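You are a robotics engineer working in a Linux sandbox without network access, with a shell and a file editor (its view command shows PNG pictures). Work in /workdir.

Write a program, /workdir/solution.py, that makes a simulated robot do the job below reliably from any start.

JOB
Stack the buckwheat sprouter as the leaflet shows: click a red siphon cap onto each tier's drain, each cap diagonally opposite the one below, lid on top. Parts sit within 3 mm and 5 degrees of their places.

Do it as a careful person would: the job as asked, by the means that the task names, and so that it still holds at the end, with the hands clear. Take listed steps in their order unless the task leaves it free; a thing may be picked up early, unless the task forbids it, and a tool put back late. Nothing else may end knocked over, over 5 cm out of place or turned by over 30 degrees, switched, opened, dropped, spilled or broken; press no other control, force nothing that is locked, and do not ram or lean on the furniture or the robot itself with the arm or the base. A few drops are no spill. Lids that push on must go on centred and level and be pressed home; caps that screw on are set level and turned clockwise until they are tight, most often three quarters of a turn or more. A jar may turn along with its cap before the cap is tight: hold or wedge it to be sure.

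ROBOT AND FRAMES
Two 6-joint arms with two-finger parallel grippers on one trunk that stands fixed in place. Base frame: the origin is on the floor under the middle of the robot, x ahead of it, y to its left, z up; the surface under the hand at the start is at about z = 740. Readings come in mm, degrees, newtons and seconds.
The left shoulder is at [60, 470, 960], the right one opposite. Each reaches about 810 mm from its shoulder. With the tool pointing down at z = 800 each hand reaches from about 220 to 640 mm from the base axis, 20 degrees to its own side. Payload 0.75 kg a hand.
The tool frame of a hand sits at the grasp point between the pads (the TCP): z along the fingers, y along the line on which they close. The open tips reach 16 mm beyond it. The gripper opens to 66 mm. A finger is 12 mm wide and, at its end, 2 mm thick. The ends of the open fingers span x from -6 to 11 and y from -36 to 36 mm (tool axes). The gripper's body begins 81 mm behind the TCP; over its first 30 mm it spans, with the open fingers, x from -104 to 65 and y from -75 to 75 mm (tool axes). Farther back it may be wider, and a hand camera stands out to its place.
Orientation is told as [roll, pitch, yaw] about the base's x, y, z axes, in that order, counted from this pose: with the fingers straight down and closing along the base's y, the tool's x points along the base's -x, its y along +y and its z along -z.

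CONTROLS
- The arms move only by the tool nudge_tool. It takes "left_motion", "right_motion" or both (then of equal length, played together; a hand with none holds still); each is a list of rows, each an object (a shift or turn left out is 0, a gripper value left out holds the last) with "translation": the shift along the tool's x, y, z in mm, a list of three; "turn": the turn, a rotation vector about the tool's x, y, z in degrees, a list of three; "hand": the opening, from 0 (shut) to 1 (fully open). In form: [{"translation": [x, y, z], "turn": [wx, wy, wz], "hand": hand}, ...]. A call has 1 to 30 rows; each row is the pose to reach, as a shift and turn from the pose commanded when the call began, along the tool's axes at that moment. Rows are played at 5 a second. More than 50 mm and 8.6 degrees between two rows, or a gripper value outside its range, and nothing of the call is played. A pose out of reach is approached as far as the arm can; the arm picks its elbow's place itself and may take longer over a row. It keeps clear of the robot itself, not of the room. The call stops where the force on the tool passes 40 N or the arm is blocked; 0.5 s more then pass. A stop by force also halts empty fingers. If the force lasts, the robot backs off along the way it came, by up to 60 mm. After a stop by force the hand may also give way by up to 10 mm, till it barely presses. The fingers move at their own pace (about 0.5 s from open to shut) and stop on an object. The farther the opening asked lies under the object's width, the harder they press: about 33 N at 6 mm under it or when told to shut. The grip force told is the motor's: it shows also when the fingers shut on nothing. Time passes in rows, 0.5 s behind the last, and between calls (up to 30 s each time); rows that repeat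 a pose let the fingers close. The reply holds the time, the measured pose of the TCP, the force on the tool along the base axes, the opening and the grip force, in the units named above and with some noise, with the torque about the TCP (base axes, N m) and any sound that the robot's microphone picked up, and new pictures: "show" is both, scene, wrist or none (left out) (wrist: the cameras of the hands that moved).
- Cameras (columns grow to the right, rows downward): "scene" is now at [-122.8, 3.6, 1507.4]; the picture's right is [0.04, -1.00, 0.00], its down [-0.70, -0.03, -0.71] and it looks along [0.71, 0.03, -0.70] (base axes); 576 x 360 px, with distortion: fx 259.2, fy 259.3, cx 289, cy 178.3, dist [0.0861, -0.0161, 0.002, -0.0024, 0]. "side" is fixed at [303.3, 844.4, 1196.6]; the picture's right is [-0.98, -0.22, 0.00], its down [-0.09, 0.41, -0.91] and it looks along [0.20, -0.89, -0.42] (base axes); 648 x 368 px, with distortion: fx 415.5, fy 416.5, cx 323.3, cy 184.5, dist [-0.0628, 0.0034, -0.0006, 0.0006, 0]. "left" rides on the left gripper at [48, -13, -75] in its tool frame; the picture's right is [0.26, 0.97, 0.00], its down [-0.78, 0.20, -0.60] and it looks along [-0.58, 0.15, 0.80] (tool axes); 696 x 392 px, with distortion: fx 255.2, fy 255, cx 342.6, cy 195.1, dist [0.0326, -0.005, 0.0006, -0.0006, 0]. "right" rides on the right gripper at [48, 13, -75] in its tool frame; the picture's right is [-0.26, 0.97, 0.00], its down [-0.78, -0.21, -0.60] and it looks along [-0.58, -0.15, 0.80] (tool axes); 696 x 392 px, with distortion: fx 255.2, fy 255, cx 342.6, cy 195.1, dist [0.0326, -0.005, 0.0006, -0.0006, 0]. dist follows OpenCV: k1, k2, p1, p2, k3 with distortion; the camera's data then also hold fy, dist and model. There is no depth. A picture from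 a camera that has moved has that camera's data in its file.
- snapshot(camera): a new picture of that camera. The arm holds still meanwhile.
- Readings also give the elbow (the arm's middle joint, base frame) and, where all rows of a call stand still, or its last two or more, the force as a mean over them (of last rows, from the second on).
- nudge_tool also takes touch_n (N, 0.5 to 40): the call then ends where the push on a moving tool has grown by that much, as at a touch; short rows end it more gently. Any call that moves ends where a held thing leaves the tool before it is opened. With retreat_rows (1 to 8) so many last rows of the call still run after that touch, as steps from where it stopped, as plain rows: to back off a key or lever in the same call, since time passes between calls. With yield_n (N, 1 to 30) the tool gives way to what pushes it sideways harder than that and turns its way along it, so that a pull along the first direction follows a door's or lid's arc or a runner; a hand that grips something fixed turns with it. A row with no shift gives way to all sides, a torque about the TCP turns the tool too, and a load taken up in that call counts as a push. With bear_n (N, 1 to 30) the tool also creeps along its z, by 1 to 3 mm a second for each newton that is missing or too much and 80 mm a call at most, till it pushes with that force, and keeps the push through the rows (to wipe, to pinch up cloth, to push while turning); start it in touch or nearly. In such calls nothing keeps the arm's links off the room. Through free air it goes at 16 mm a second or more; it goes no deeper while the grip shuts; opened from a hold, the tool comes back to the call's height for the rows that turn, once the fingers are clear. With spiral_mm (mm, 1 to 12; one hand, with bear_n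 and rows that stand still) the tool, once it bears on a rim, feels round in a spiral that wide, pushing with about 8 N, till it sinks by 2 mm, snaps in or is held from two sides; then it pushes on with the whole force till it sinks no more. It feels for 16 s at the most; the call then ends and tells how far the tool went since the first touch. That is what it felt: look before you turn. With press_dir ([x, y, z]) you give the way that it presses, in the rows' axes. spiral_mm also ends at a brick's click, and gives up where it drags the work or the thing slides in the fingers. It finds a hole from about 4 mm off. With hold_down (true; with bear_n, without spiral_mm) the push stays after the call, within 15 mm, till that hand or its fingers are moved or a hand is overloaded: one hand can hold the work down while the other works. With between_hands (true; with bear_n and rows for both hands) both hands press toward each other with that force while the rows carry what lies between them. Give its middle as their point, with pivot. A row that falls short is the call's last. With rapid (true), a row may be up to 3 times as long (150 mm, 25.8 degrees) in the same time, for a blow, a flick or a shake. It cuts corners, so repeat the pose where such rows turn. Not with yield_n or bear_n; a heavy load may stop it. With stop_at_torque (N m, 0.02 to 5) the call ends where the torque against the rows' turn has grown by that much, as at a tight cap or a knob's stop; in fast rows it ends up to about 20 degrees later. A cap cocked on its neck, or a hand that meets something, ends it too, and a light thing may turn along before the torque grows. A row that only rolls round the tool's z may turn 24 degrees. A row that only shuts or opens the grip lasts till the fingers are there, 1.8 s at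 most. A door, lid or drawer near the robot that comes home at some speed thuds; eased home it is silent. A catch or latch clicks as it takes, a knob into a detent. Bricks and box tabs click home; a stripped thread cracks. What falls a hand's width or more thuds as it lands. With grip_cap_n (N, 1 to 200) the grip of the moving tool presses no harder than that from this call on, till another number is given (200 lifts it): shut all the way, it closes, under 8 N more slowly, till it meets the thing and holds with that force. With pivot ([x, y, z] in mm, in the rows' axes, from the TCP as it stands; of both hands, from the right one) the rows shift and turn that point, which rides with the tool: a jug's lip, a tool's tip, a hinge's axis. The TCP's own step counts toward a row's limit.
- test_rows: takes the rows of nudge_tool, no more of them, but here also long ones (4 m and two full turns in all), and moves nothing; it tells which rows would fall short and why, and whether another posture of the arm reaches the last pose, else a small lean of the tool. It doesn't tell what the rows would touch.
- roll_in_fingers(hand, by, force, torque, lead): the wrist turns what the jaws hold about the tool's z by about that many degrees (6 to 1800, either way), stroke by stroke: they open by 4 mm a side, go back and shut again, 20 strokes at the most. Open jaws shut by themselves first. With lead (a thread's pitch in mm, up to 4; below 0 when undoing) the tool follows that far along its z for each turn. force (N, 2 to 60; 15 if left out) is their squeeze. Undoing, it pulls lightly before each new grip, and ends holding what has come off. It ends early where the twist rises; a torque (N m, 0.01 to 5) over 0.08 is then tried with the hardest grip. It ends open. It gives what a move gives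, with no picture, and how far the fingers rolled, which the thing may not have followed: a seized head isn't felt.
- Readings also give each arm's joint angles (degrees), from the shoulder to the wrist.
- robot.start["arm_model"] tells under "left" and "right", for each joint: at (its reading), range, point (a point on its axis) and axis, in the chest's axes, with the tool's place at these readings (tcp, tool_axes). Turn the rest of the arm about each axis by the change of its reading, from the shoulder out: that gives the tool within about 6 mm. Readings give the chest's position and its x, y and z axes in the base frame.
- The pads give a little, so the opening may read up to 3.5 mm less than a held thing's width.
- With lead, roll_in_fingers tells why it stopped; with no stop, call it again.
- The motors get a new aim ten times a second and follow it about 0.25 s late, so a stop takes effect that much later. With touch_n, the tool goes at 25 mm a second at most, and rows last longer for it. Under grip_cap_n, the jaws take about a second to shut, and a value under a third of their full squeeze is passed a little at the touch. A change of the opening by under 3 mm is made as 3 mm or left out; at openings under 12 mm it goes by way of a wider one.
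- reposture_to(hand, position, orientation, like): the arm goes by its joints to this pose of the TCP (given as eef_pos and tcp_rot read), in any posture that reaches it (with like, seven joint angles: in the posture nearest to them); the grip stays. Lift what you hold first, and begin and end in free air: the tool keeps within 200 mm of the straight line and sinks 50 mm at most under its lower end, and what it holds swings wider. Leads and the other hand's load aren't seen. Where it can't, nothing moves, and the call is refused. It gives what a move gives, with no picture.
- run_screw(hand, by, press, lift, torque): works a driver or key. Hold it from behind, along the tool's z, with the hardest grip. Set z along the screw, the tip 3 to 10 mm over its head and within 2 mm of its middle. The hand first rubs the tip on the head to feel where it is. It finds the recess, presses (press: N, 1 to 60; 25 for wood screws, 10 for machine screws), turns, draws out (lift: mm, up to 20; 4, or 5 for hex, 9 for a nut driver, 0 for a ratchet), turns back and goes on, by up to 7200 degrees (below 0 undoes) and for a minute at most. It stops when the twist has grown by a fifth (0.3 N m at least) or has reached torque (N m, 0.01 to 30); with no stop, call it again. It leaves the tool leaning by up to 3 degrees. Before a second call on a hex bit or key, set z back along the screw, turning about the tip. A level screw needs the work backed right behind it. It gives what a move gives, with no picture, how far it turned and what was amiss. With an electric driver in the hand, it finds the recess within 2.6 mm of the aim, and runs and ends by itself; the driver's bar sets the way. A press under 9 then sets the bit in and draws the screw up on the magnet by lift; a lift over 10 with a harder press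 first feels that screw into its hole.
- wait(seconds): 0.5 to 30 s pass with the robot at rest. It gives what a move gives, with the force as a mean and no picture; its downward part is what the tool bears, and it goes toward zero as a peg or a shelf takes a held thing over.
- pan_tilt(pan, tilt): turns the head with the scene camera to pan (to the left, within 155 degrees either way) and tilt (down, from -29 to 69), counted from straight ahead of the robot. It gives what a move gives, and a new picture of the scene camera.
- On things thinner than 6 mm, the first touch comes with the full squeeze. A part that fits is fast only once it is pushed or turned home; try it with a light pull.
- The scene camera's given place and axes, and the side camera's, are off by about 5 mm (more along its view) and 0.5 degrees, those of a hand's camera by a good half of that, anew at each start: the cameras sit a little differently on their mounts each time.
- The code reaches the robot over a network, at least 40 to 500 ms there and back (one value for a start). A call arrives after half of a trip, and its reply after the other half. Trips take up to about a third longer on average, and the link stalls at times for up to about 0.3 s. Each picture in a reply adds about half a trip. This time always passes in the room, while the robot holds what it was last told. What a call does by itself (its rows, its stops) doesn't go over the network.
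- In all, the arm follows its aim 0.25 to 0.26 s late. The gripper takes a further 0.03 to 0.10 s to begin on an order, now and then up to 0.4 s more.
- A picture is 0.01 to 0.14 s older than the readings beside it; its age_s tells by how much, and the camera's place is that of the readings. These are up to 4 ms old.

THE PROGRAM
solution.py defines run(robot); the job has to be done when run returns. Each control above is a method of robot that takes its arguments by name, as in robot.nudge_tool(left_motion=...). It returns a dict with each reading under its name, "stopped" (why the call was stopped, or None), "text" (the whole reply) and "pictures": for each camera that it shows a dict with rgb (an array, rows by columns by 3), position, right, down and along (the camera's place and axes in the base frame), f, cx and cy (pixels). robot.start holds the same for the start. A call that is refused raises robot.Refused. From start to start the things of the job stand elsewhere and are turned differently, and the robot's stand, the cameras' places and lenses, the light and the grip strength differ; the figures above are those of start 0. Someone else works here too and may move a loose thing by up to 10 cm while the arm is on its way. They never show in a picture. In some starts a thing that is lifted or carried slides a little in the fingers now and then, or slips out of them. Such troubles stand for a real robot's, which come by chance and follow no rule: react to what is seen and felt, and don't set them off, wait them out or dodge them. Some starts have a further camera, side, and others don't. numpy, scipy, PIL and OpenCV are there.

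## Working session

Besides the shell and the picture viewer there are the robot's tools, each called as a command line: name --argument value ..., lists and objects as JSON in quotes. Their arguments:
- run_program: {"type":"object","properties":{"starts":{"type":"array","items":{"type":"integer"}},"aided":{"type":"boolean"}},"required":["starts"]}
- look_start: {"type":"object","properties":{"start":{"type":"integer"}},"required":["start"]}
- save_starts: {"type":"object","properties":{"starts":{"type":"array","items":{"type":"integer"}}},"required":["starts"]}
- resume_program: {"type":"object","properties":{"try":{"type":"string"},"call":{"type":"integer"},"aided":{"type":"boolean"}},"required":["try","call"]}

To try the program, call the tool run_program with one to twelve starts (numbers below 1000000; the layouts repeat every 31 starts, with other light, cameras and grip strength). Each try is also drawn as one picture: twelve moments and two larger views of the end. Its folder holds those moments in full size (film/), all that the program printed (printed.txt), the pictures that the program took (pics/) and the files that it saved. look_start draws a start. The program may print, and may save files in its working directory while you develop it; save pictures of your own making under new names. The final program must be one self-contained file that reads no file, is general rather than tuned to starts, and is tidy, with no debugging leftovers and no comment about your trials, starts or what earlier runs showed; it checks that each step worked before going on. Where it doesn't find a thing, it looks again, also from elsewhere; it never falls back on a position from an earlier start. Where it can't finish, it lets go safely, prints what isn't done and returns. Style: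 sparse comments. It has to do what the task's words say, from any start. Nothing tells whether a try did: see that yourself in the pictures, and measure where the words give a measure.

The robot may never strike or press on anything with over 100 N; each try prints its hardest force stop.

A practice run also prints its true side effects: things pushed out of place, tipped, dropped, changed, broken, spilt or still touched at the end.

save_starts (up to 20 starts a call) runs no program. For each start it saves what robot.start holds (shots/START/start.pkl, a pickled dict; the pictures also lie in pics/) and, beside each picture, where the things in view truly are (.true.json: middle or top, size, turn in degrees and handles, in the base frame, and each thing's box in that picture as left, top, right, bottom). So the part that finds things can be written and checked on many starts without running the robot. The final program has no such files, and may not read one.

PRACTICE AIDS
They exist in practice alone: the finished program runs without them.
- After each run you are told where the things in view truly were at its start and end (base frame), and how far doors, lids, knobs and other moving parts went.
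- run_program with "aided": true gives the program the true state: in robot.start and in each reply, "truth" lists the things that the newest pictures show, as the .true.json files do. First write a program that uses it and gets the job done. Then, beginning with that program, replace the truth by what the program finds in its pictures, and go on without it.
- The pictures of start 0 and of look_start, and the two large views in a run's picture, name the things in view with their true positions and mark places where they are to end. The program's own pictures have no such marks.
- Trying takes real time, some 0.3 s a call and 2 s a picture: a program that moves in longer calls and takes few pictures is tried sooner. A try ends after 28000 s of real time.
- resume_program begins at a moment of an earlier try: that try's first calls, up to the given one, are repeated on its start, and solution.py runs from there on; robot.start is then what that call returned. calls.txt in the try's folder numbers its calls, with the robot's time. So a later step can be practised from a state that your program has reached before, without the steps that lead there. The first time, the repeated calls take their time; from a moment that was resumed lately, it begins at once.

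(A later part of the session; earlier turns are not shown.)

```bash
cd /workdir && cat src/p0_geom.py src/p1_vision.py
```

```text
import collections
import contextlib
import itertools

import cv2
import numpy as np
from scipy.spatial.transform import Rotation

DOWN = np.diag([-1.0, 1.0, -1.0])
UP = np.array([0.0, 0.0, 1.0])
TABLE, TRAY, TRAY_RIM = 740.0, 744.0, 751.0
PLINTH_FRONT, PLINTH_TOP, TABLE_BACK = 172.0, 835.0, 700.0
TIP = np.array([3.4, 0.0, 15.7])

# A part's origin is the middle of its rim, plate or top.
HEIGHT = {"basin": 36.0, "tier": 38.0, "lid": 9.0, "cap": 19.5}
HALF, WALL, FOOT, FLOOR = 59.0, 2.4, 6.0, -29.5
DRAIN = np.array([30.0, 30.0, -17.0])
DRAIN_RADIUS, DRAIN_HEIGHT = 3.85, 12.5
KNOB_RADIUS, KNOB_HEIGHT = 11.1, 24.0
CAP_RADIUS = 8.1
CAP_HOME = np.array([30.0, 30.0, -9.5])


class Setback(Exception):
    """A step did not work out."""


def rot(vector):
    return Rotation.from_rotvec(vector, degrees=True).as_matrix()


def rotvec(matrix):
    return Rotation.from_matrix(matrix).as_rotvec(degrees=True)


def frame(R=np.eye(3), p=(0, 0, 0)):
    M = np.eye(4)
    M[:3, :3], M[:3, 3] = R, p
    return M


def inv(M):
    return frame(M[:3, :3].T, -M[:3, :3].T @ M[:3, 3])


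def apply(M, points):
    return np.asarray(points, float) @ M[:3, :3].T + M[:3, 3]


def step_of(six):
    return frame(rot(six[3:]), six[:3])


def six_of(M):
    return np.r_[M[:3, 3], rotvec(M[:3, :3])]


def flat(x, y, z, yaw=0.0):
    return frame(rot([0, 0, yaw]), (x, y, z))


def shifted(M, by):
    return frame(M[:3, :3], M[:3, 3] + by)


def raised(M, by):
    return shifted(M, by * UP)


def lean_of(M):
    return float(np.degrees(np.arccos(np.clip(M[2, 2], -1, 1))))


def bearing(v):
    return float(np.degrees(np.arctan2(v[1], v[0])))


def heading(angle):
    return np.array([np.cos(np.radians(angle)), np.sin(np.radians(angle)), 0.0])


def wrap(angle, period=360.0):
    return (angle + period / 2) % period - period / 2


def norm(v):
    return np.linalg.norm(v, axis=-1)


def unit(v):
    return v / np.maximum(norm(v), 1e-9)[..., None]


class Picture:
    """A camera picture with its lens; points are given in the camera's axes."""

    def __init__(self, data):
        self.rgb = np.ascontiguousarray(data["rgb"], np.uint8)
        self.focal = np.array([data["f"], data.get("fy", data["f"])])
        self.centre = np.array([data["cx"], data["cy"]])
        self.dist = np.array(data.get("dist", np.zeros(5)), float)
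        axes = np.array([data["right"], data["down"], data["along"]]).T
        self.pose = frame(Rotation.from_matrix(axes).as_matrix(), data["position"])
        self.smooth = cv2.GaussianBlur(self.rgb.astype(np.float32), (0, 0), 0.6)
        self.free = np.ones(self.rgb.shape[:2], np.float32)

    def project(self, points):
        z = np.maximum(points[..., 2], 5.0)
        x, y = points[..., 0] / z, points[..., 1] / z
        k1, k2, p1, p2, k3 = self.dist
        r = np.minimum(x * x + y * y, 3.0)
        radial = 1 + r * (k1 + r * (k2 + r * k3))
        u = x * radial + 2 * p1 * x * y + p2 * (r + 2 * x * x)
        v = y * radial + 2 * p2 * x * y + p1 * (r + 2 * y * y)
        return np.stack([u, v], -1) * self.focal + self.centre

    def rays(self, pixels):
        p = (np.reshape(pixels, (-1, 1, 2)) - self.centre) / self.focal
        p = cv2.undistortPoints(p, np.eye(3), self.dist)[:, 0]
        return np.c_[p, np.ones(len(p))]

    def outline(self, points, margin=0):
        mask = np.zeros(self.free.shape, np.uint8)
        hull = cv2.convexHull(np.round(np.clip(self.project(points), -4000, 4000)).astype(np.int32))
        cv2.fillPoly(mask, [hull], 1)
        if margin:
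            cv2.polylines(mask, [hull], True, 1, 2 * margin + 1)
        return mask > 0

    def hide(self, points, margin=2):
        self.free[self.outline(points, margin)] = 0


def sample(image, pixels):
    p = np.ascontiguousarray(pixels, np.float32).reshape(len(pixels), -1, 2)
    return cv2.remap(image, p, None, cv2.INTER_LINEAR).reshape(pixels.shape[:-1] + image.shape[2:])


def pieces(a, b, count):
    p = np.linspace(a, b, count + 1)
    return np.stack([p[:-1], p[1:]], 1)


def dark_inside(slope):
    return -slope.mean(-1)


def white_inside(slope):
    s = slope @ [0.5, 0.1, 0.4]
    return np.maximum(s, -0.25 * s)


def green_inside(slope):
    s = slope @ [-0.8, 1.5, -0.7]
    return np.maximum(s, -0.25 * s)


def red_inside(slope):
    return slope @ [0.7, -0.7, -0.3]


def dark_green_inside(slope):
    return slope @ [-0.77, 0.43, -0.17]


def edge_peaks(pic, ends, reach, contrast):
    """For each piece of edge: the offsets across it at which the picture has an edge, and their weights."""
    along = ends[:, 1] - ends[:, 0]
    normal = unit(along[:, ::-1] * [1, -1])
    taps = ends[:, :1] + along[:, None] * np.linspace(0.05, 0.95, 9)[:, None]
    offsets = np.arange(-reach - 1, reach + 1.25, 0.5)
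    pixels = taps[:, None] + normal[:, None, None] * offsets[:, None, None]
    values = sample(pic.smooth, pixels).mean(2)
    free = sample(pic.free, pixels[:, :, ::4]).min(2) > 0.99
    free = free[:, :-4] & free[:, 4:]
    s = contrast(values[:, 2:] - values[:, :-2])
    a, b, c = s[:, :-2], s[:, 1:-1], s[:, 2:]
    over = np.maximum(b / (values[:, 2:-2].mean(-1) + 25) - 0.012, 0)
    weight = ((b > a) & (b >= c) & free) * over / (over + 0.03)
    where = offsets[2:-2] + 0.25 * np.clip((a - c) / np.minimum(a - 2 * b + c, -1e-6), -1, 1)
    return normal, where, weight, free


Fit = collections.namedtuple("Fit", "pose info support seen score surprise", defaults=(1, 1, 0, 0))


def fit_edges(pic, model, pose, spread, contrast):
    """Fits a model's edges to the picture. pose is the guess in camera axes, and the columns of
    spread are its likely errors as steps in the model's axes."""
    def linearise(P, width):
        edges = model(inv(P)[:3, 3])
        ends = pic.project(apply(P, edges))
        normal, where, weight, free = edge_peaks(pic, ends, width, contrast)
        mid = edges.mean(1)
        moved = pic.project(np.array([apply(P @ s, mid) for s in TINY_STEPS])) - pic.project(apply(P, mid))
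        return (moved * normal).sum(-1).T / 1e-3, where, weight, free

    def search(x, width, count):
        J, _, weight, free = linearise(pose @ step_of(spread @ x), width)
        J = J @ spread
        rng = np.random.default_rng(0)
        size = spread.shape[1]
        used = J[free.any(1)]
        metric = used.T @ used / max(len(used), 1)

        def jitter(pixels, n):
            shape = np.linalg.cholesky(np.linalg.inv(metric / pixels ** 2 + np.eye(size)))
            return rng.normal(size=(n, size)) @ shape.T

        def score(X):
            index = np.clip(np.rint(2 * (X @ J.T + width)).astype(int), 0, table.shape[1] - 1)
            return table[np.arange(len(J)), index].sum(1) - 0.3 * ((X + x) ** 2).sum(1)

        X = jitter(width / 2, 10 * count)
        X[0] = 0
        for blur, keep in ((5, count), (2.5, count // 2), (1.2, count // 4)):
            table = 0.3 * ~free
            for shift in range(-int(4 * blur), int(4 * blur) + 1):
                table = np.maximum(table, np.roll(weight, shift, 1) * np.exp(-0.125 * (shift / blur) ** 2))
            table[:, [0, -1]] = 0
            s = score(X)
            best = np.argsort(-s)[:keep]
            X, s = X[best], s[best]
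            for k in range(30):
                Y = X + jitter(blur * (0.8, 0.4, 0.2)[k % 3], len(X))
                t = score(Y)
                X[t > s], s = Y[t > s], np.maximum(s, t)
        found = []
        for d in X[np.argsort(-s)]:
            if all((d - e) @ metric @ (d - e) > 2 for e in found):
                found.append(d)
        return [x + d for d in found]

    def polish(x):
        for pixels in (1.5, 1.0, 0.65, 0.65):
            J, where, weight, free = linearise(pose @ step_of(spread @ x), 3)
            soft = np.hypot(pixels, 0.25 * norm(J[:, :3]))[:, None]
            A, d = J @ spread, np.zeros(len(x))
            rows = np.arange(len(J))
            for _ in range(3):
                near = weight * np.exp(-0.5 * ((where - (A @ d)[:, None]) / soft) ** 2)
                pick = near.argmax(1)
                w = near[rows, pick]
                d = np.linalg.solve(A.T @ (A * w[:, None]) + np.eye(len(x)), A.T @ (w * where[rows, pick]) - x)
            x = x + d
        seen = free[:, free.shape[1] // 2]
        return Fit(pose @ step_of(spread @ x), J.T @ (J * w[:, None]), w[seen].sum() / max(seen.sum(), 1),
                   seen.mean(), w[seen].sum() + 0.3 * (~seen).sum() - 0.2 * len(w) - 0.3 * x @ x, norm(x))

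    J, _, _, free = linearise(pose, 3)
    reach = int(np.clip(3 * norm(J @ spread)[free.any(1)].max(initial=0), 7, 70))
    starts = search(np.zeros(spread.shape[1]), reach, 200)
    if reach > 12:
        starts = [y for x in starts[:4] for y in search(x, 9, 60)[:2]]
    return max((polish(x) for x in starts[:8]), key=lambda fit: fit.score)


TINY_STEPS = [step_of(s) for s in 1e-3 * np.eye(6)]
QUARTERS = [rot([0, 0, 90 * k]) for k in range(4)]


def finger_points(opening, side, rise):
    """Corners of a finger's cross-section, rise mm above its tip, in tool axes."""
    y, z = opening / 2, 15.7 - rise
    outer, inner = y + 1.7 + 0.446 * min(rise, 55), y + 0.101 * rise
    near, far = 8.37 + 0.197 * rise, -1.54 - 0.361 * rise
    return np.array([[near, outer, z], [near, inner, z], [far, inner, z], [far, outer, z]]) * [1, side, 1]


def finger_edges(opening):
    edges = []
    for side in (1, -1):
        tip, low, middle, high = (finger_points(opening, side, rise) for rise in (0, 2, 26, 55))
        chain = [pieces(middle[0], low[0], 8), pieces(tip[1], tip[2], 5)[1:-1], pieces(low[2], high[2], 12)]
        edges.append(np.concatenate(chain)[:, ::side])
    return np.concatenate(edges)


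def finger_bodies(opening):
    ring = np.array([heading(a) for a in range(0, 360, 20)])
    for side in (1, -1):
        yield np.concatenate([finger_points(opening, side, rise) for rise in (0, 50, 75)])
        yield np.array([[13.5 + 14.5 * c, side * (opening / 2 + y), -53 + 14.5 * s] for c, s, _ in ring for y in (7, 29)])


def square_edges(half, z, sides=range(4), count=10, length=50):
    side = pieces([half, -length, z], [half, length, z], count)
    return np.concatenate([side[:0]] + [side @ QUARTERS[k].T for k in sides])


def box_edges(eye, outside):
    """Edges of an open square box that show from eye. Blur makes a distant rim look wider than it is."""
    edges = []
    for k, quarter in enumerate(QUARTERS):
        rim, (out, along, _) = square_edges(HALF - WALL / 2, 0, [k]), quarter.T
        sight = eye - rim
        across = sight - (sight @ along)[..., None] * along
        smear = np.minimum(0.009 * norm(sight) * norm(across) / max(abs(eye[2]), 1), 4)
        half = (WALL ** 4 + smear[..., None] ** 4) ** 0.25 / 2 * out
        edges += [rim + half, (rim - half)[:, ::-1]]
        if out @ eye > HALF + 8:
            edges.append(square_edges(HALF, -outside, [k], 6))
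    return np.concatenate(edges)


def cylinder_edges(eye, radius, height, chamfer):
    """Outline of a cylinder with a chamfered top; its origin is the middle of its top."""
    def arc(first, last, r, z):
        points = np.array([heading(bearing(eye) + a) * r + z * UP for a in np.linspace(first, last, 9)])
        return np.stack([points[:-1], points[1:]], 1)

    grazing = np.degrees(np.arccos(min(1.0, radius / max(norm(eye[:2]), 1e-6))))
    foot = arc(-grazing, grazing - 360 * (eye[2] < -height), radius, -height)
    rim = (radius, -chamfer) if abs(eye[2]) > norm(eye[:2]) else (radius - chamfer, 0)
    top = arc(grazing, 360 * (eye[2] > 0) - grazing, *rim)
    left, right, rise = foot[0, 0], foot[-1, 1], (height - chamfer) * UP
    return np.concatenate([foot, pieces(right, right + rise, 3), top, pieces(left + rise, left, 3)])


def drain_edges(eye):
    return cylinder_edges(eye, DRAIN_RADIUS, DRAIN_HEIGHT, 1.0)


def blur(image, sigma):
    return cv2.GaussianBlur(image.astype(np.float32), (0, 0), sigma, borderType=cv2.BORDER_CONSTANT)


SEED_BED = np.stack(np.meshgrid(*[np.arange(-56, 56.1, 0.5)] * 2, FLOOR), -1)[:, :, 0]


def seed_pattern(pic, view):
    """A tier's seeds as seen from above with the lighting taken out, and where they show."""
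    eye = inv(view)[:3, 3]
    pixels = pic.project(apply(view, SEED_BED))
    at_rim = SEED_BED + (eye - SEED_BED) * FLOOR / (FLOOR - eye[2])
    shown = (sample(pic.free, pixels) > 0.99) & (np.maximum(abs(at_rim), abs(SEED_BED)).max(-1) < HALF - 4)
    pattern = np.log(sample(pic.smooth, pixels) + 8) @ [0.5, 0, -1]
    weight = blur(shown, 5) + 1e-6
    pattern = (pattern - blur(pattern * shown, 5) / weight) * shown
    return blur(pattern / np.sqrt(blur(pattern ** 2, 5) / weight + 0.002), 0.8), shown


def match_seeds(pic, reference, view, reach, size=12):
    """Points on the tier's floor and the pixels at which their seeds show."""
    pattern, shown = seed_pattern(pic, view)
    reference, points, found = np.pad(reference, reach), [], []
    for i, j in itertools.product(range(size, len(pattern) - size, 8), repeat=2):
        patch, wide = (np.s_[i - size:i + size + n, j - size:j + size + n] for n in (1, 2 * reach + 1))
        if shown[patch].mean() > 0.8 and pattern[patch].std() > 0.4:
            score = cv2.matchTemplate(reference[wide], pattern[patch], cv2.TM_CCORR_NORMED)
            _, best, _, place = cv2.minMaxLoc(cv2.resize(score, None, fx=3, fy=3, interpolation=cv2.INTER_CUBIC))
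            if best > 0.55:
                points.append(SEED_BED[i, j] + np.r_[(np.array(place) - 1) / 3 - reach, 0] / 2)
                found.append(SEED_BED[i, j])
    return np.reshape(points, (-1, 3)), pic.project(apply(view, np.reshape(found, (-1, 3))))


def fit_seeds(pic, reference, pose, spread):
    """Like fit_edges, but goes by the seeds, as they showed in an earlier picture of the tier."""
    x = np.zeros(spread.shape[1])
    for reach, widths in ((56, (50, 25, 12, 6, 3, 2)), (8, (4, 2, 1)), (4, (1, 1))):
        points, pixels = match_seeds(pic, reference, pose @ step_of(spread @ x), reach)
        for width in np.repeat(widths, 2):
            P = pose @ step_of(spread @ x)
            here = pic.project(apply(P, points))
            J = np.array([(pic.project(apply(P @ s, points)) - here).ravel() for s in TINY_STEPS]).T / 1e-3
            agree = np.exp(-0.5 * (norm(pixels - here) / width) ** 2)
            A, w = J @ spread, np.repeat(agree, 2)
            x = x + np.linalg.solve(A.T @ (A * w[:, None]) + np.eye(len(x)), A.T @ (w * (pixels - here).ravel()) - x)
    return Fit(pose @ step_of(spread @ x), J.T @ (J * w[:, None]), agree.sum() / (len(agree) + 15), surprise=norm(x))


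def tint(pic, points):
    """How much redder than green the picture is at these points."""
    red, green, _ = np.log(sample(pic.smooth, pic.project(points)).mean(0) + 8)
    return red - green


def drain_corner(pic, view):
    """The quarter turn that puts a tier's drain where the picture shows it, or None."""
    patch = list(itertools.product((-1.5, 0, 1.5), (-1.5, 0, 1.5), (-1, -3)))
    fits = [fit_edges(pic, drain_edges, view @ frame(quarter, quarter @ DRAIN), np.diag([1.5, 1.5, 1, 0.3, 0.3, 0]),
                      dark_green_inside) for quarter in QUARTERS]
    tints = np.array([tint(pic, apply(fit.pose, patch)) for fit in fits])
    k = tints.argmin()
    return QUARTERS[k] if fits[k].support > 0.3 and tints[k] < np.median(tints) - 0.2 else None


def red_mask(pic):
    red = (np.log(pic.smooth + 8) @ [1, -1.6, 0.6] > 0.25) & (pic.free > 0.5)
    return cv2.morphologyEx(red.astype(np.uint8), cv2.MORPH_OPEN, np.ones((3, 3)))


def green_mask(pic):
    return np.log(pic.smooth + 8) @ [-1, 1, 0] > 0.2


def share(pic, mask, points):
    inside = pic.outline(points) & (pic.free > 0.5)
    return mask(pic)[inside].sum() / max(inside.sum(), 30)


def red_spots(pic):
    _, _, stats, middles = cv2.connectedComponentsWithStats(red_mask(pic))
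    return middles[1:][stats[1:, cv2.CC_STAT_AREA] > 80]
```

```bash
cd /workdir && cat src/p2_arm.py src/p3_things.py src/p4_motion.py
```

```text
class Chain:
    """The kinematics of one arm."""

    def __init__(self, start, name):
        model = start["arm_model"][name]
        chest = frame(np.array(start["chest axes"]).T, start["chest position"])
        self.used = [i for i, (low, high) in enumerate(model["range"]) if high > low]
        self.at = np.array(model["at"])[self.used]
        self.range = np.array(model["range"])[self.used]
        self.points = apply(chest, model["point"])[self.used]
        self.axes = unit(np.array(model["axis"])[self.used] @ chest[:3, :3].T)
        axes = Rotation.from_matrix(chest[:3, :3] @ np.array(model["tool_axes"]).T).as_matrix()
        self.tool = frame(axes, apply(chest, model["tcp"]))

    def pose_and_jacobian(self, q):
        A, axes, points = np.eye(4), [], []
        for axis, point, R in zip(self.axes, self.points, rot(self.axes * (q - self.at)[:, None])):
            axes.append(A[:3, :3] @ axis)
            points.append(apply(A, point))
            A = A @ frame(R, point - R @ point)
        A = A @ self.tool
        return A, np.hstack([np.radians(np.cross(axes, A[:3, 3] - points)), axes]).T

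    def pose(self, q):
        return self.pose_and_jacobian(q)[0]

    def solve(self, goal, q):
        for _ in range(40):
            A, J = self.pose_and_jacobian(q)
            error = np.r_[goal[:3, 3] - A[:3, 3], rotvec(goal[:3, :3] @ A[:3, :3].T)]
            if np.abs(error).max() < 2e-3:
                return q
            step = np.linalg.solve(J.T @ J + 1e-4 * np.eye(6), J.T @ error)
            q = q + step * min(1, 15 / np.abs(step).max())
        return None


class Unknown:
    """A pose, or six joint offsets, that the estimate keeps track of."""

    value = None

    def stepped(self, six):
        return self.value + six if self.value.ndim == 1 else self.value @ step_of(six)


class Part(Unknown):
    def __init__(self, kind):
        self.kind, self.height = kind, HEIGHT[kind]
        self.half = CAP_RADIUS if kind == "cap" else HALF
        self.contrast = {"tier": white_inside, "cap": red_inside}.get(kind, green_inside)
        self.holder, self.seeds, self.inspected = None, None, False

    def pose(self):
        return self.holder.tool() @ self.value if self.holder else self.value

    def middle(self):
        return apply(self.pose(), -self.height / 2 * UP)

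    def edges(self, eye):
        if self.kind == "cap":
            return cylinder_edges(eye, CAP_RADIUS, self.height, 1.5)
        if self.kind == "lid":
            return square_edges(HALF, 0, count=16)
        return box_edges(eye, self.height - FOOT * (self.kind == "tier"))

    def hull(self):
        if self.kind == "cap":
            ring = CAP_RADIUS * np.array([heading(a) for a in range(0, 360, 30)])
        else:
            ring = square_edges(HALF, 0, count=6, length=HALF)[:, 0]
        return np.concatenate([ring, ring - self.height * UP])

    def fit_outline(self, pic, pose, spread):
        return fit_edges(pic, self.edges, pose, spread, self.contrast)

    def fit(self, pic, pose, spread):
        if self.seeds is not None:
            return fit_seeds(pic, self.seeds, pose, spread)
        fit = self.fit_outline(pic, pose, spread)
        if self.kind == "tier":
            plausible = drain_corner(pic, fit.pose) is not None
        else:
            plausible = share(pic, red_mask if self.kind == "cap" else green_mask, apply(fit.pose, self.hull())) > 0.5
        return fit if plausible and fit.seen > 0.04 else fit._replace(support=0)

    def learn_seeds(self, pic, view):
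        pattern, shown = seed_pattern(pic, view)
        self.seeds = pattern if self.seeds is None else np.where(shown, pattern, self.seeds)


class Estimate:
    """A Kalman filter over the arms' joint offsets, the cameras' mounts and the parts' poses."""

    def __init__(self):
        self.members, self.cov = [], np.zeros((0, 0))

    def index(self, *members):
        return np.concatenate([6 * self.members.index(m) + np.arange(6) for m in members])

    def reset(self, member, value, sigma):
        if member not in self.members:
            self.members.append(member)
            self.cov = np.pad(self.cov, (0, 6))
        i = self.index(member)
        self.cov[i], self.cov[:, i] = 0, 0
        self.loosen(member, sigma)
        member.value = value
        return member

    def loosen(self, member, sigma):
        i, sigma = self.index(member), np.array(sigma, float)
        self.cov[np.ix_(i, i)] += sigma @ sigma.T if sigma.ndim == 2 else np.diag(sigma ** 2)

    def turn(self, member, R):
        """Renames a symmetric part's axes."""
        i, change = self.index(member), np.kron(np.eye(2), R)
        member.value = member.value @ frame(R)
        self.cov[i] = change.T @ self.cov[i]
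        self.cov[:, i] = self.cov[:, i] @ change

    def predict(self, relation, members, noise):
        """The pose that relation gives, its covariance, and its covariance with the state."""
        pose, columns = relation(), []
        for member in members:
            kept = member.value
            for six in 1e-3 * np.eye(6):
                member.value = member.stepped(six)
                columns.append(six_of(inv(pose) @ relation()) / 1e-3)
                member.value = kept
        i = self.index(*members)
        cross = self.cov[:, i] @ columns
        return pose, cross[i].T @ columns + np.diag(np.square(noise)), cross

    def correct(self, prediction, fit):
        pose, before, cross = prediction
        gain = cross @ np.linalg.inv(before)
        after = np.linalg.inv(np.linalg.inv(before) + fit.info)
        self.cov -= gain @ (before - after) @ gain.T
        self.cov = (self.cov + self.cov.T) / 2
        for member, six in zip(self.members, (gain @ six_of(inv(pose) @ fit.pose)).reshape(-1, 6)):
            member.value = member.stepped(six)

    def assume(self, member, value, sigma):
        """Takes it as measured, to within sigma, that a part has this pose."""
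        prediction = pose, before, _ = self.predict(lambda: member.value, [member], np.full(6, 0.01))
        noise = np.diag(np.square(sigma))
        step = before @ np.linalg.solve(before + noise, six_of(inv(pose) @ value))
        self.correct(prediction, Fit(pose @ step_of(step), np.linalg.inv(noise)))


def peaks(image, places, least, apart):
    while image.max() > least:
        place = places.reshape(-1, 2)[image.argmax()]
        image = image * (norm(places - place) > apart)
        yield place


def spot_parts(pic, with_basin):
    """Kinds and rough poses of the parts that lie on the table in an overview picture."""
    def fitted(kind, place):
        part = Part(kind)
        z = (TABLE if kind == "basin" else TRAY) + part.height
        fit = max((fit_edges(pic, part.edges, inv(pic.pose) @ flat(*place, z, yaw), np.diag([10, 10, 2, 0.5, 0.5, 12]),
                             part.contrast) for yaw in (0, 30, 60)), key=lambda f: f.score)
        pose = pic.pose @ fit.pose
        return fit.support, flat(*pose[:2, 3], z, bearing(pose[:3, 0]))

    x, y = np.meshgrid(np.arange(210, 740, 2.0), np.arange(-640, 640, 2.0), indexing="ij")
    places = np.stack([x, y], -1)
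    pixels = pic.project(apply(inv(pic.pose), np.stack([x, y, np.full_like(x, TABLE + 14)], -1)))
    top, free = np.log(sample(pic.smooth, pixels) + 8), sample(pic.free, pixels) > 0.99
    red, green, _ = np.moveaxis(top - np.median(top[free], 0), -1, 0)
    warmth = blur((red - green) * free, 1)

    for place in peaks(blur(warmth < -0.25, 20), places, 0.5, 110):
        support, pose = fitted("lid", place)
        yield ("lid", pose) if support > 0.63 or not with_basin else ("basin", fitted("basin", place)[1])
    for place in peaks(blur((warmth > 0.04) & (warmth < 0.2) & (red > -0.7), 18), places, 0.5, 100):
        support, pose = fitted("tier", place)
        if support > 0.35:
            yield "tier", pose
    spots = cv2.morphologyEx(warmth, cv2.MORPH_TOPHAT, np.ones((25, 25)))
    for place in peaks(np.minimum(blur(spots, 2), warmth), places, 0.3, 26):
        yield "cap", flat(*place, TRAY + HEIGHT["cap"])


def cap_posture(pics, middle):
    """The pose of a cap that stands, lies or is upside down at about this place, from several pictures of it."""
    cap, ring = Part("cap"), np.array([heading(a) for a in range(0, 360, 30)])

    def rate(pic, pose):
        fit = cap.fit_outline(pic, inv(pic.pose) @ pose, np.diag([3, 3, 3, 2, 2, 0]))
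        eye, score = inv(fit.pose)[:3, 3], fit.support
        for z, hollow in ((0, -1), (-cap.height, 1)):
            if hollow * unit(eye - z * UP)[2] < -0.3:
                bore, edge = (sample(pic.smooth, pic.project(apply(fit.pose, r * ring + z * UP)))[:, 0] for r in (2, 6))
                score += hollow * np.clip(np.log(np.median(edge) / bore.mean()) - 0.1, -0.1, 0.1)
        return score

    turns = [np.eye(3), DOWN] + [rot([0, 0, a]) @ rot([0, 90, 0]) for a in range(0, 360, 10)]
    poses = [frame(R, middle + cap.height / 2 * R[:, 2]) for R in turns]
    return max(poses, key=lambda pose: np.mean([rate(pic, pose) for pic in pics]) + 0.03 * pose[2, 2])


def cap_height(pic, view):
    """How far above its home a cap stands on a tier's drain; infinite where there is none."""
    for quarter in QUARTERS:
        if quarter[:, 0] @ inv(view)[:3, 3] > HALF:
            wall = np.array(list(itertools.product([HALF], (-HALF, HALF), (0, FLOOR))))
            pic.hide(apply(view, wall @ quarter.T), 4)
    home = view @ frame(p=CAP_HOME)
    fit = Part("cap").fit(pic, home, np.diag([0.3, 0.3, 4, 0.5, 0.5, 0]))
    return (inv(home) @ fit.pose)[2, 3] if fit.support > 0.35 else np.inf


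class Arm:
    """Moves one arm by true tool poses, allowing for its joint offsets and its friction."""

    REACH, WRIST, WIDE = 602.0, 200.0, 66.0
    SAG = np.array([0, -1.3, -0.32, 0, 0, 0])
    STICK = np.array([0.13, 1.12, 0.45, 0.2, 0.22, 0.15])
    DRIFT = np.array([0.05, 0.06, 0.08, 0.12, 0.12, 0.12])

    def __init__(self, robot, name, estimate):
        self.robot, self.name, self.estimate = robot, name, estimate
        self.chain = Chain(robot.start, name)
        self.shoulder = self.chain.points[1]
        self.side = np.sign(self.shoulder[1])
        self.home = frame(DOWN, self.shoulder + [210, 50 * self.side, 30])
        self.lag = np.array([self.SAG, self.SAG + self.STICK, self.SAG - self.STICK])
        self.load, self.clicked = None, False
        self.read(robot.start)
        self.aim = self.chain.pose(self.q)
        self.lens = Picture(robot.start["pictures"][name])
        self.mount = estimate.reset(Unknown(), inv(self.aim) @ self.lens.pose, [2.5, 2.5, 3, 0.3, 0.3, 0.3])
        usual = frame(DOWN, [450, 200 * self.side, TABLE + 80])
        J = self.chain.pose_and_jacobian(self.chain.solve(usual, self.seed(usual)))[1][:3]
        prior = np.linalg.inv(np.diag(np.array([2, 1.2, 1.5, 4, 2.5, 3]) ** -2) + J.T @ J / 25)
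        self.offsets = estimate.reset(Unknown(), np.zeros(6), np.linalg.cholesky(prior))
        self.looked_from = self.q

    def read(self, reply):
        def reading(key):
            return np.array(reply[f"{self.name}_{key}"], float)

        pose = frame(Rotation.from_euler("xyz", reading("tcp_rot"), degrees=True).as_matrix() @ DOWN, reading("eef_pos"))
        rough = reading("joint angles")[self.chain.used]
        fine = self.chain.solve(pose, rough)
        self.q = rough if fine is None else fine
        self.opening, self.force = float(reading("opening")), reading("ft_force")
        heard = [line for line in reply.get("text", "").splitlines() if line.startswith("heard")]
        self.clicked |= any("snap" in line or "click" in line for line in heard)

    def tool(self):
        return self.chain.pose(self.q + self.offsets.value)

    def eye(self):
        return self.tool() @ self.mount.value

    def bulk(self):
        """Points on the hand and its load, in tool axes."""
        if not self.load:
            return hand_points(self.WIDE)
        hull = self.load.hull()
        return np.concatenate([hand_points(self.opening), apply(self.load.value, np.r_[hull, hull * [0.5, 0.5, 1]])])

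    def polar(self, pose):
        """Bearing, radius and height about the shoulder, then the tool's lean and spin."""
        offset = pose[:3, 3] - self.shoulder
        R = rot([0, 0, -bearing(offset)]) @ pose[:3, :3] @ DOWN
        axis = np.cross(UP, R[:, 2])
        lean = unit(axis) * np.degrees(np.arctan2(norm(axis), R[2, 2]))
        return np.array([bearing(offset), norm(offset[:2]), offset[2], *lean[:2], bearing(rot(-lean) @ R[:, 0])])

    def unpolar(self, v):
        R = rot([0, 0, v[0]]) @ rot([v[3], v[4], 0]) @ rot([0, 0, v[5]]) @ DOWN
        return frame(R, self.shoulder + v[1] * heading(v[0]) + v[2] * UP)

    def seed(self, pose):
        v, sense = self.polar(pose), np.sign(self.chain.axes[0, 2])
        return np.array([sense * v[0], 40, 70, 0, 70, -sense * v[5]])

    def stretch(self, pose):
        return norm(pose[:3, 3] - self.WRIST * pose[:3, 2] - self.shoulder)

    def strain(self, pose):
        spin = wrap(bearing(-pose[:3, 0]) - bearing(pose[:3, 3] - self.shoulder))
        return (max(0, self.stretch(pose) - 555) / 25) ** 3 + (spin / 120) ** 2 + (spin / 150) ** 10

    def joints_for(self, pose, near=None, spare=0):
        if self.stretch(pose) > self.REACH - spare:
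            return None
        q = self.chain.solve(pose, self.seed(pose) if near is None else near + self.offsets.value)
        if q is None or q[4] < 12 + spare:
            return None
        q = q - self.offsets.value
        low, high = self.chain.range.T
        return q if (q > low + 3).all() and (q < high - 3).all() and abs(q[5]) < 169 - spare else None

    def reaches(self, *poses):
        return all(self.joints_for(pose, spare=4) is not None for pose in poses)

    def line(self, start, goal, pace=25):
        a, b = self.polar(start), self.polar(goal)
        d = b - a
        count = max(norm(goal[:3, 3] - start[:3, 3]) / pace, norm([d[3], d[4], d[0] + d[5]]) / 7, 1)
        return [self.unpolar(v) for v in np.linspace(a, b, int(np.ceil(count)) + 1)[1:]]

    def play(self, aims, opening=None, **options):
        """Commands these poses, as they would be read, one after the other."""
        poses, last = [], self.aim
        for aim in aims:
            step = six_of(inv(last) @ aim)
            count = int(max(norm(step[:3]) / 48, norm(step[3:]) / 8.3)) + 1
            poses += [last @ step_of(step * (i + 1) / count) for i in range(count)]
            last = aim
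        hand = {} if opening is None else {"hand": float(min(1, opening / self.WIDE))}
        for first in range(0, len(poses), 30):
            batch = poses[first:first + 30]
            steps = [six_of(inv(self.aim) @ pose) for pose in batch]
            rows = [{"translation": s[:3].tolist(), "turn": s[3:].tolist(), **hand} for s in steps]
            reply = self.robot.nudge_tool(**{f"{self.name}_motion": rows}, **options)
            self.read(reply)
            self.aim = self.chain.pose(self.q) if reply["stopped"] else batch[-1]
            if reply["stopped"]:
                raise Setback(f"the {self.name} arm was stopped: {reply['stopped']}")
        return reply

    def follow(self, path, opening=None, free=True):
        q, aims = self.q, []
        for pose in path:
            ahead = self.joints_for(pose, q)
            if ahead is None:
                raise Setback(f"the {self.name} arm cannot reach {pose[:3, 3].round()}")
            sense = np.where(np.abs(ahead - q) > 0.04 / len(path), np.sign(ahead - q), 0).astype(int)
            q = ahead
            aims.append(q + self.lag[sense, range(6)])
        self.play([self.chain.pose(a) for a in aims + [aims[-1], aims[-1], q + self.lag[0]]], opening)
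        if free and len(path) < 3:
            self.lag[sense, range(6)] += 0.2 * np.clip(q - self.q, -0.6, 0.6)
            self.lag[0] = self.lag[1:].mean(0)

    def glide(self, goal, opening=None):
        self.follow(self.line(self.tool(), goal), opening)

    def lower(self, goal):
        """Moves slowly, so that the joints keep in step and any touch is gentle."""
        self.follow(self.line(self.tool(), goal, 2), free=False)

    def settle(self, goal, within, tries=5):
        for _ in range(tries):
            self.glide(goal)
            miss = apply(self.tool(), TIP) - apply(goal, TIP)
            if norm(miss * [1, 1, 0.4]) < within:
                return

    def press(self, force, travel):
        """Pushes straight down, harder and harder, till a click, the force or the travel; then eases off."""
        q, lowest = self.q, self.tool()[2, 3] - travel
        for bend in np.arange(1, 7, 0.45):
            if self.clicked or norm(self.force) > force or self.tool()[2, 3] < lowest:
                break
            self.play([self.chain.pose(q + self.lag[0] + [0, 1 + bend, 0.3 * bend, 0, 0, 0])])
        self.play([self.chain.pose(self.q + self.lag[0])] * 2)

    def set_opening(self, opening):
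        self.play([self.aim] * 2, opening)

    def holds(self, part):
        low, high = GRIPPED[part.kind]
        return low < self.opening < high

    def go_home(self):
        self.read(self.robot.reposture_to(hand=self.name, position=self.home[:3, 3].tolist(), orientation=[0, 0, 0]))
        self.aim = self.home

    def picture(self):
        reply = self.play([self.aim], show="wrist")
        self.estimate.loosen(self.offsets, self.DRIFT * np.sqrt(min(norm(self.q - self.looked_from) / 20, 2)))
        self.looked_from = self.q
        pic = Picture(reply["pictures"][self.name])
        pic.pose = self.eye()
        return pic

    def hide_fingers(self, pic, opening):
        for body in finger_bodies(opening):
            pic.hide(apply(inv(self.mount.value), body), 1)

    def hide_load(self, pic):
        if self.load:
            pic.hide(apply(inv(self.mount.value) @ self.load.value, self.load.hull()), 3)

    def calibrate_camera(self):
        """Finds how the camera sits on its mount from the outline of the open fingers."""
        pic = self.picture()
        prediction = self.estimate.predict(lambda: inv(self.mount.value), [self.mount], [0.3] * 3 + [0.2] * 3)
        edges = finger_edges(self.opening)
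        fit = fit_edges(pic, lambda eye: edges, prediction[0], np.linalg.cholesky(prediction[1]), dark_inside)
        if fit.support < 0.7:
            return False
        self.estimate.correct(prediction, fit)
        return True


def hand_points(opening):
    """Points on the fingers, the camera and the gripper's body, in tool axes."""
    fingers = [finger_points(opening, side, rise) for side in (1, -1) for rise in (0, 20, 40, 60)]
    camera = list(itertools.product((35, 65), (-30, 0, 30), (-62,)))
    body = list(itertools.product((-104, -60, -20, 20, 65), (-75, -25, 25, 75), (-81,)))
    return np.concatenate(fingers + [camera, body])


def grips(part, side):
    """Ways to hold a part: the tool's pose in the part's axes, and how awkward that is."""
    def grip(turn, pad, spin=0, tilt=0):
        R = rot([0, 0, spin]) @ rot([0, -tilt, 0]) @ DOWN
        return flat(0, 0, 0, turn) @ frame(R, pad - R @ TIP)

    if part.kind in ("cap", "lid"):
        pad, turns = (-12.5 * UP, range(0, 360, 30)) if part.kind == "cap" else (7 * UP, range(0, 360, 90))
        return [(grip(turn, pad, 0, tilt), abs(tilt) / 2) for turn in turns for tilt in (0, 15, -15)]
    # The camera sits off centre and sees into a held box well on one side of the fingers only.
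    return [(grip(turn, [HALF - WALL / 2, -along * way, -19], 90 * way, tilt),
             along / 20 + abs(tilt) / 10 + (way != side) * (8 if part.kind == "tier" else 0))
            for turn in range(0, 360, 90) for way in (1, -1)
            for along, tilt in ((0, 0), (0, 12), (0, 24), (20, 24), (18, 36), (0, -12), (0, -24))]


def in_hand(relation, sigma):
    """Turns a play in the fingers, given in tool axes, into steps in the held part's axes."""
    pad = inv(relation) @ frame(p=TIP - [0, 0, 6])
    return np.array([six_of(pad @ step @ inv(pad)) / 1e-3 for step in TINY_STEPS]).T * sigma


GAPE = {"basin": 24.0, "tier": 20.0, "lid": 44.0, "cap": 34.0}
GRIPPED = {"basin": (0.8, 6), "tier": (0.8, 6), "lid": (18, 25), "cap": (11, 17)}
```

```bash
cd /workdir && cat src/p5_bench.py src/p6_hands.py
```

```text
class Bench:
    """The two arms and what they know of the parts: moving about, looking and searching."""

    FIT_NOISE = [0.3, 0.3, 0.5, 0.25, 0.25, 0.15]
    SUPPORT = {"basin": 0.27, "tier": 0.35, "lid": 0.45, "cap": 0.45}
    ROUGH = [12, 12, 2, 0.2, 0.2, 4]

    def __init__(self, robot):
        self.robot, self.estimate = robot, Estimate()
        self.arms = [Arm(robot, name, self.estimate) for name in ("left", "right")]
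        self.wanted = {"basin": 1, "tier": 3, "cap": 3, "lid": 1}
        self.loose, self.top, self.active = [], None, None

    def others(self, part=None):
        return [other for other in self.loose + [self.top] if other and other is not part and not other.holder]

    def ground(self, place):
        """The height at which a cap comes to rest at this place."""
        inside = [box for box in self.others() if box.kind != "cap"
                  and np.abs(apply(inv(box.value), [*place[:2], box.value[2, 3]])[:2]).max() < HALF]
        return max((box.value[2, 3] + FLOOR * (box.kind != "lid") for box in inside), default=(TABLE + TRAY) / 2)

    def lift_needed(self, points, margin, grasped=None):
        """How far these points must rise to clear everything by the margin. A grasp may reach into trays and boxes."""
        x, _, z = points.T
        lift = (np.where(x < PLINTH_FRONT + margin, PLINTH_TOP, TABLE - 5 if grasped else TRAY_RIM) - z).max()
        for part in self.others(grasped):
            pose = frame(p=part.middle() + part.height / 2 * UP) if part.kind == "cap" else part.value
            local = apply(inv(pose), points)
            out = np.abs(local[:, :2]).max(1)
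            top = np.where(out < part.half + margin, 0, -np.inf)
            if part.kind == "lid":
                top[out < KNOB_RADIUS + margin] = KNOB_HEIGHT
            elif part.kind != "cap" and grasped:
                top[out < HALF - WALL - margin] = FLOOR - 5
            lift = max(lift, (top - local[:, 2]).max())
        return lift + margin

    def park(self):
        if self.active:
            self.travel(self.active, raised(self.active.home, -20))
            self.active.go_home()
            self.active = None

    def travel(self, arm, goal, opening=Arm.WIDE):
        """Moves over whatever stands in the way; the other arm is parked first."""
        if self.active is not arm:
            self.park()
            self.active = arm
        bulk, start = arm.bulk(), arm.tool()
        track = [start] + arm.line(start, goal)
        heights = np.array([p[2, 3] + max(0, self.lift_needed(apply(p, bulk), 16)) for p in track])
        heights[1:-1] = np.maximum.reduce([heights[:-2], heights[1:-1], heights[2:]])
        heights = np.minimum(np.maximum.accumulate(heights), np.maximum.accumulate(heights[::-1])[::-1])
        path = [start]
        for pose in [raised(p, z - p[2, 3]) for p, z in zip(track, heights)] + [goal]:
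            if not np.allclose(pose, path[-1], atol=1e-3):
                path += arm.line(path[-1], pose)
        arm.follow(path[1:] or [goal], None if arm.load else opening)

    def over(self, arm, place, spin=0):
        """A tool pose at this place, leaning outward where it is far away."""
        v = arm.polar(frame(DOWN, place))
        return arm.unpolar([*v[:3], 0, -np.clip((v[1] - 580) / 4, 0, 35), spin])

    def nearest_arm(self, part):
        return min(self.arms, key=lambda arm: norm(arm.shoulder - part.middle()) - 80 * (arm is self.active))

    def viewpoints(self, arm, part, near):
        """Tool poses, turned like near and not far from it, from which the part shows well."""
        lens = arm.lens
        lens.free[:] = 1
        arm.hide_fingers(lens, arm.opening if arm.load else arm.WIDE)
        arm.hide_load(lens)
        across = np.arange(-180, 181, 20.0)
        shifts = np.array(list(itertools.product(across, across, np.arange(30, 170, 20.0))))
        marks = part.hull()
        marks = apply(inv(near @ arm.mount.value), apply(part.value, marks[:len(marks) // 2]) - shifts[:, None])
        shown = sample(blur(lens.free, 25 if part.kind == "cap" else 8) ** 2, lens.project(marks)).mean(1)
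        cost = 0.002 * norm(marks).mean(1) + 0.001 * norm(shifts) - 1.3 * shown
        bulk, used = arm.bulk(), []
        for shift in shifts[np.argsort(cost)[:900]]:
            pose = shifted(near, shift)
            points = apply(pose, bulk)
            sight = np.linspace(part.value[:3, 3], (pose @ arm.mount.value)[:3, 3], 30)[1:]
            if all(norm(shift - other) > 45 for other in used) and points[:, 0].max() < TABLE_BACK \
                    and max(self.lift_needed(points, 16), self.lift_needed(sight, 3, part)) <= 0 and arm.reaches(pose):
                used.append(shift)
                yield pose

    def candidates(self, pic, part):
        """The two poses within a hand's width at which the part's outline fits the picture best."""
        free = part is not self.top
        spread = np.diag([14, 14, 12, 6, 6, 12] if free else [14, 14, 1, 0.3, 0.3, 8])
        steps = [(x, y, 0, yaw) for x, y in itertools.product(range(-80, 81, 40), repeat=2)
                 for yaw in ((0, 30, -30) if free and max(abs(x), abs(y)) < 80 else (0,))]
        fits = [part.fit_outline(pic, inv(pic.pose) @ part.value @ flat(*step), spread) for step in steps]
        taken, found = [other.value for other in self.others(part)], []
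        for fit in sorted(fits, key=lambda fit: -fit.score):
            pose = pic.pose @ fit.pose
            if fit.seen > 0.4 and all(norm((pose - other)[:3, 3]) > 10 for other in taken + found):
                found.append(pose)
        return found[:2]

    def measure(self, arm, pic, part):
        """Updates the estimate from the picture, allowing that the part has shifted. False where it doesn't show."""
        def attempt(method=part.fit):
            guess = estimate.predict(view, [arm.offsets, arm.mount, part], self.FIT_NOISE)
            return method(pic, guess[0], np.linalg.cholesky(guess[1])), guess, estimate.cov.copy(), part.value

        def view():
            return inv(arm.eye()) @ part.pose()

        def better(old, new):
            margin = 1.3 if old[0].surprise < 5 else 0.9
            return new if new[0].support > max(enough, margin * old[0].support) and new[0].seen > 0.7 * old[0].seen else old

        estimate, enough = self.estimate, self.SUPPORT[part.kind]
        play = in_hand(part.value, [4, 0.5, 4, 1, 6, 1]) if part.holder else \
            [12, 12, 0.5, 0.1, 0.1, 8] if part is self.top else [12, 12, 4, 3, 3, 8]
        best = attempt()
        estimate.loosen(part, play)
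        best = better(best, attempt())
        if best[0].support < 1.35 * enough and not part.holder and part.kind != "cap":
            for pose in self.candidates(pic, part):
                estimate.reset(part, pose, play)
                best = better(best, attempt())
        fit, guess, estimate.cov, part.value = best
        if fit.support < enough:
            return False
        estimate.correct(guess, fit)
        if part.kind == "tier" and not part.holder:
            if part.seeds is None:
                estimate.turn(part, drain_corner(pic, fit.pose))
            else:
                fit, guess, _, _ = attempt(part.fit_outline)
                estimate.correct(guess, fit)
            part.learn_seeds(pic, view())
        return True

    def glance(self, arm):
        """Takes a picture with the hand's camera and checks in it how the load sits."""
        pic, load = arm.picture(), arm.load
        arm.hide_fingers(pic, arm.opening)
        if load:
            self.estimate.loosen(load, in_hand(load.value, [0.4, 0.1, 0.4, 0.3, 0.4, 0.2]))
            if not arm.holds(load) or load.kind != "basin" and not self.measure(arm, pic, load):
                raise Setback(f"the {load.kind} does not sit in the fingers")
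            arm.hide_load(pic)
        return pic

    def sight(self, arm, part, near):
        """Measures the part from a good viewpoint or two; returns the picture, or None where it isn't found."""
        for pose in itertools.islice(self.viewpoints(arm, part, near), 2):
            self.travel(arm, pose)
            pic = self.glance(arm)
            if self.measure(arm, pic, part):
                return pic
        return None

    def look(self, arm, part, near=None):
        pic = self.sight(arm, part, self.over(arm, part.value[:3, 3]) if near is None else near)
        if pic is None:
            part.inspected = False
            raise Setback(f"the {part.kind} is not where it was")
        return pic

    def find_cap(self, arm, cap):
        """Looks at a cap from two sides to see where and how it lies."""
        def places(pic):
            eye = pic.pose[:3, 3]
            for ray in (pic.pose[:3, :3] @ pic.rays(spot)[0] for spot in red_spots(pic)):
                track = (eye + ray * (z - eye[2]) / min(ray[2], -0.1) for z in np.arange(eye[2] - 60, TABLE, -1.0))
                place = next(p for p in track if p[2] < self.ground(p) + cap.height / 2)
                if all(norm(place - other.middle()) > 18 for other in self.others(cap) if other.kind == "cap"):
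                    yield place

        pics = []
        for spin in (-45, 45, 0, 90, -90):
            for pose in itertools.islice(self.viewpoints(arm, cap, self.over(arm, cap.middle(), spin)), 1):
                self.travel(arm, pose)
                pic = self.glance(arm)
                place = min(places(pic), key=lambda p: norm(p - cap.middle()), default=None)
                if place is not None and norm((place - cap.middle())[:2]) < (25 if pics else 150):
                    cap.value = frame(p=place + cap.height / 2 * UP)
                    pics.append(pic)
            if len(pics) > 1:
                self.estimate.reset(cap, cap_posture(pics, cap.middle()), [3, 3, 3, 0.2, 0.2, 0.2])
                if self.measure(arm, pics[-1], cap):
                    return True
                pics.pop()
        return False

    def inspect(self, part):
        """Has a close look at a loose part, and forgets it if it isn't there."""
        arm, part.seeds = self.nearest_arm(part), None
        if part.kind == "cap":
            part.inspected = self.find_cap(arm, part)
        else:
            part.inspected = any(self.sight(arm, part, self.over(arm, part.value[:3, 3], spin)) for spin in (0, 60))
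        if not part.inspected:
            self.loose.remove(part)

    def survey(self, pic=None):
        """Adds the parts that an overview shows and that aren't known yet."""
        if pic is None:
            self.park()
            pic = Picture(self.robot.pan_tilt(pan=0, tilt=50)["pictures"]["scene"])
        if self.top:
            rim = apply(self.top.value, self.top.hull())
            pic.hide(apply(inv(pic.pose), np.r_[rim, rim * [1, 1, 0] + TABLE * UP]), 4)
        for kind, pose in spot_parts(pic, self.top is None):
            known = [part for part in self.loose if part.kind == kind]
            if self.wanted[kind] and all(norm((pose - part.value)[:2, 3]) > part.half + 20 for part in known):
                self.loose.append(self.estimate.reset(Part(kind), pose, self.ROUGH))

    def searches(self, kind):
        """Looks for missing parts: with the head, inside the tiers, then from above with the hands."""
        yield
        yield self.survey()
        for tier in self.others() if kind == "cap" else []:
            if tier.kind == "tier":
                yield self.loose.append(self.estimate.reset(Part(kind), raised(tier.value, CAP_HOME[2]), self.ROUGH))
        for arm, y, spin in itertools.product(self.arms, (350, 120), (70, -70)):
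            self.travel(arm, self.over(arm, [330, y * arm.side, TABLE + 220], spin))
            yield self.survey(self.glance(arm))

    def parts(self, kind):
        """The loose parts of a kind; if any lie on top of something else, only those."""
        for _ in self.searches(kind):
            for part in sorted(self.loose, key=lambda p: self.nearest_arm(p) is not self.active):
                if part.kind == kind and not part.inspected:
                    self.inspect(part)
            found = [part for part in self.loose if part.kind == kind]
            if len(found) >= self.wanted[kind]:
                break
        if not found:
            raise Setback(f"no {kind} is in sight")
        return [part for part in found if part.middle()[2] > TRAY + part.height / 2 + 6] or found


class Handling(Bench):
    """Taking parts, putting them down and righting fallen caps."""

    def free_spots(self, part, x, gap):
        """Places on the bare strip of table in front of the trays with room for the part, roomiest if none has."""
        spots = np.array([[x, y, TABLE] for y in range(-300, 301, 20)])
        others = np.concatenate([apply(other.value, other.hull()) for other in self.others(part)] + [np.zeros((1, 3))])
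        room = np.abs(spots[:, None, :2] - others[:, :2]).max(2).min(1) - part.half
        return spots[room >= min(gap, room.max())]

    def suits(self, arm, part, pose):
        """Whether the hand can get to this pose and open there."""
        return self.lift_needed(apply(pose, hand_points(GAPE[part.kind])), 2, part) <= 0 \
            and arm.reaches(pose, raised(pose, 50))

    def easiest(self, ways):
        """Of ways given as (awkwardness, arm, part, grip, place), the easiest that can be done, or None."""
        def effort(way):
            awkward, arm, part, grip, place = way
            return awkward + arm.strain(part.pose() @ grip) + arm.strain(place @ grip)

        for _, arm, part, grip, place in sorted(ways, key=effort)[:2000]:
            if (part.holder or self.suits(arm, part, part.value @ grip)) and self.suits(arm, part, place @ grip):
                return arm, part, grip, place
        return None

    def ways(self, parts, places):
        return [(awkward, arm, part, grip, place) for part, arm in itertools.product(parts, self.arms)
                for grip, awkward in grips(part, arm.side) for place in places]

    def take(self, arm, part, grip):
        def above(height):
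            return shifted(part.value @ grip, height * (part.value[:3, 2] if lean_of(part.value) < 45 else UP))

        part.inspected = False
        before = part.middle()
        self.look(arm, part, above(0))
        if norm(part.middle() - before) > 10 and not self.suits(arm, part, above(0)):
            raise Setback(f"the {part.kind} has moved")
        self.travel(arm, above(36))
        if not self.measure(arm, self.glance(arm), part):
            raise Setback(f"the {part.kind} is not under the hand")
        goal = above(0)
        arm.glide(above(26), GAPE[part.kind])
        arm.settle(goal, 1.3, 3)
        arm.set_opening(0)
        if not arm.holds(part):
            arm.set_opening(GAPE[part.kind])
            raise Setback(f"the fingers missed the {part.kind}")
        # The pads centre the part and line it up; only its place along them is left open.
        relation = step_of(six_of(inv(arm.tool()) @ goal) * [1, 0, 1, 0, 1, 0]) @ inv(grip)
        self.estimate.reset(part, relation, in_hand(relation, [1, 0.4, 1, 0.7, 0.8, 0.5]))
        part.holder, arm.load = arm, part
        arm.glide(raised(goal, 30))
        self.glance(arm)

    def release(self, arm):
        part = arm.load
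        self.estimate.reset(part, part.pose(), [3, 3, 3, 2, 2, 2])
        part.holder, arm.load = None, None
        arm.set_opening(arm.opening + (7 if part.kind == "cap" else 14))
        arm.glide(raised(arm.tool(), 40))

    def put_down(self, arm, place):
        """Sets the load on the table, turned like place."""
        def goal(above):
            return raised(place @ inv(part.value), TABLE + above - apply(place, part.hull())[:, 2].min())

        part = arm.load
        self.travel(arm, goal(30))
        arm.glide(goal(12))
        arm.lower(goal(-1.5))
        self.release(arm)

    def rests(self, part, x=265, gap=35):
        spots = self.free_spots(part, x, gap + 60 * (part.kind == "cap"))
        return [frame(quarter, spot + part.height * UP) for spot in spots for quarter in QUARTERS]

    def unload(self, arm):
        """Puts aside what the hand holds, or notes where it must have fallen."""
        part = arm.load
        arm.set_opening(0)
        if arm.holds(part):
            self.travel(arm, raised(arm.tool(), 10))
            with contextlib.suppress(Setback):
                self.glance(arm)
            way = self.easiest([(0, arm, part, inv(part.value), place) for place in self.rests(part)])
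            if way is None:
                raise Setback(f"there is no room to put the {part.kind} down")
            self.put_down(arm, way[-1])
        else:
            pose = part.pose()
            level = flat(*pose[:3, 3], bearing(pose[:3, 0]))
            drop = self.lift_needed(apply(level, part.hull() * [0.3, 0.3, 1]), 0) - 8
            self.estimate.reset(part, raised(level, min(drop, 0)), [12, 12, 5, 3, 3, 8])
            part.holder, arm.load = None, None

    def turn_cap(self, cap):
        """Takes a fallen cap with the hand leaning toward its closed end and sets it down leaning the other way.
        Where the hand can't lean so, the cap is first laid down the right way round."""
        def hand(middle, way, lean, flip):
            R = rot([0, 0, way]) @ rot([0, lean, 0]) @ rot([0, 0, flip]) @ DOWN
            return frame(R, middle - R @ (TIP - 3 * UP))

        lying = lean_of(cap.value) < 135
        spots, ways = self.free_spots(cap, 290, 110)[::2] + cap.height / 2 * UP, []
        for arm, flip, spot in itertools.product(self.arms, (0, 180), spots):
            there, back = (42, -36) if flip else (36, -42)
            inward = bearing(arm.shoulder - spot)
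            for way in [bearing(cap.value[:3, 2])] if lying else range(0, 360, 45):
                for awkward, first, last, turns in ((0, there, back, range(0, 360, 30)), (20, 0, 0, (inward,)),
                                                    (25, -20, -20, (inward,))):
                    grip = inv(cap.value) @ hand(cap.middle(), way, first, flip)
                    ways += [(awkward, arm, cap, grip, hand(spot, turn, last, flip) @ inv(grip)) for turn in turns]
        way = self.easiest(ways)
        if way is None:
            raise Setback("no hand can get at the fallen cap")
        self.carry(*way)

    def carry(self, arm, part, grip, place):
        self.take(arm, part, grip)
        self.put_down(arm, place)
```

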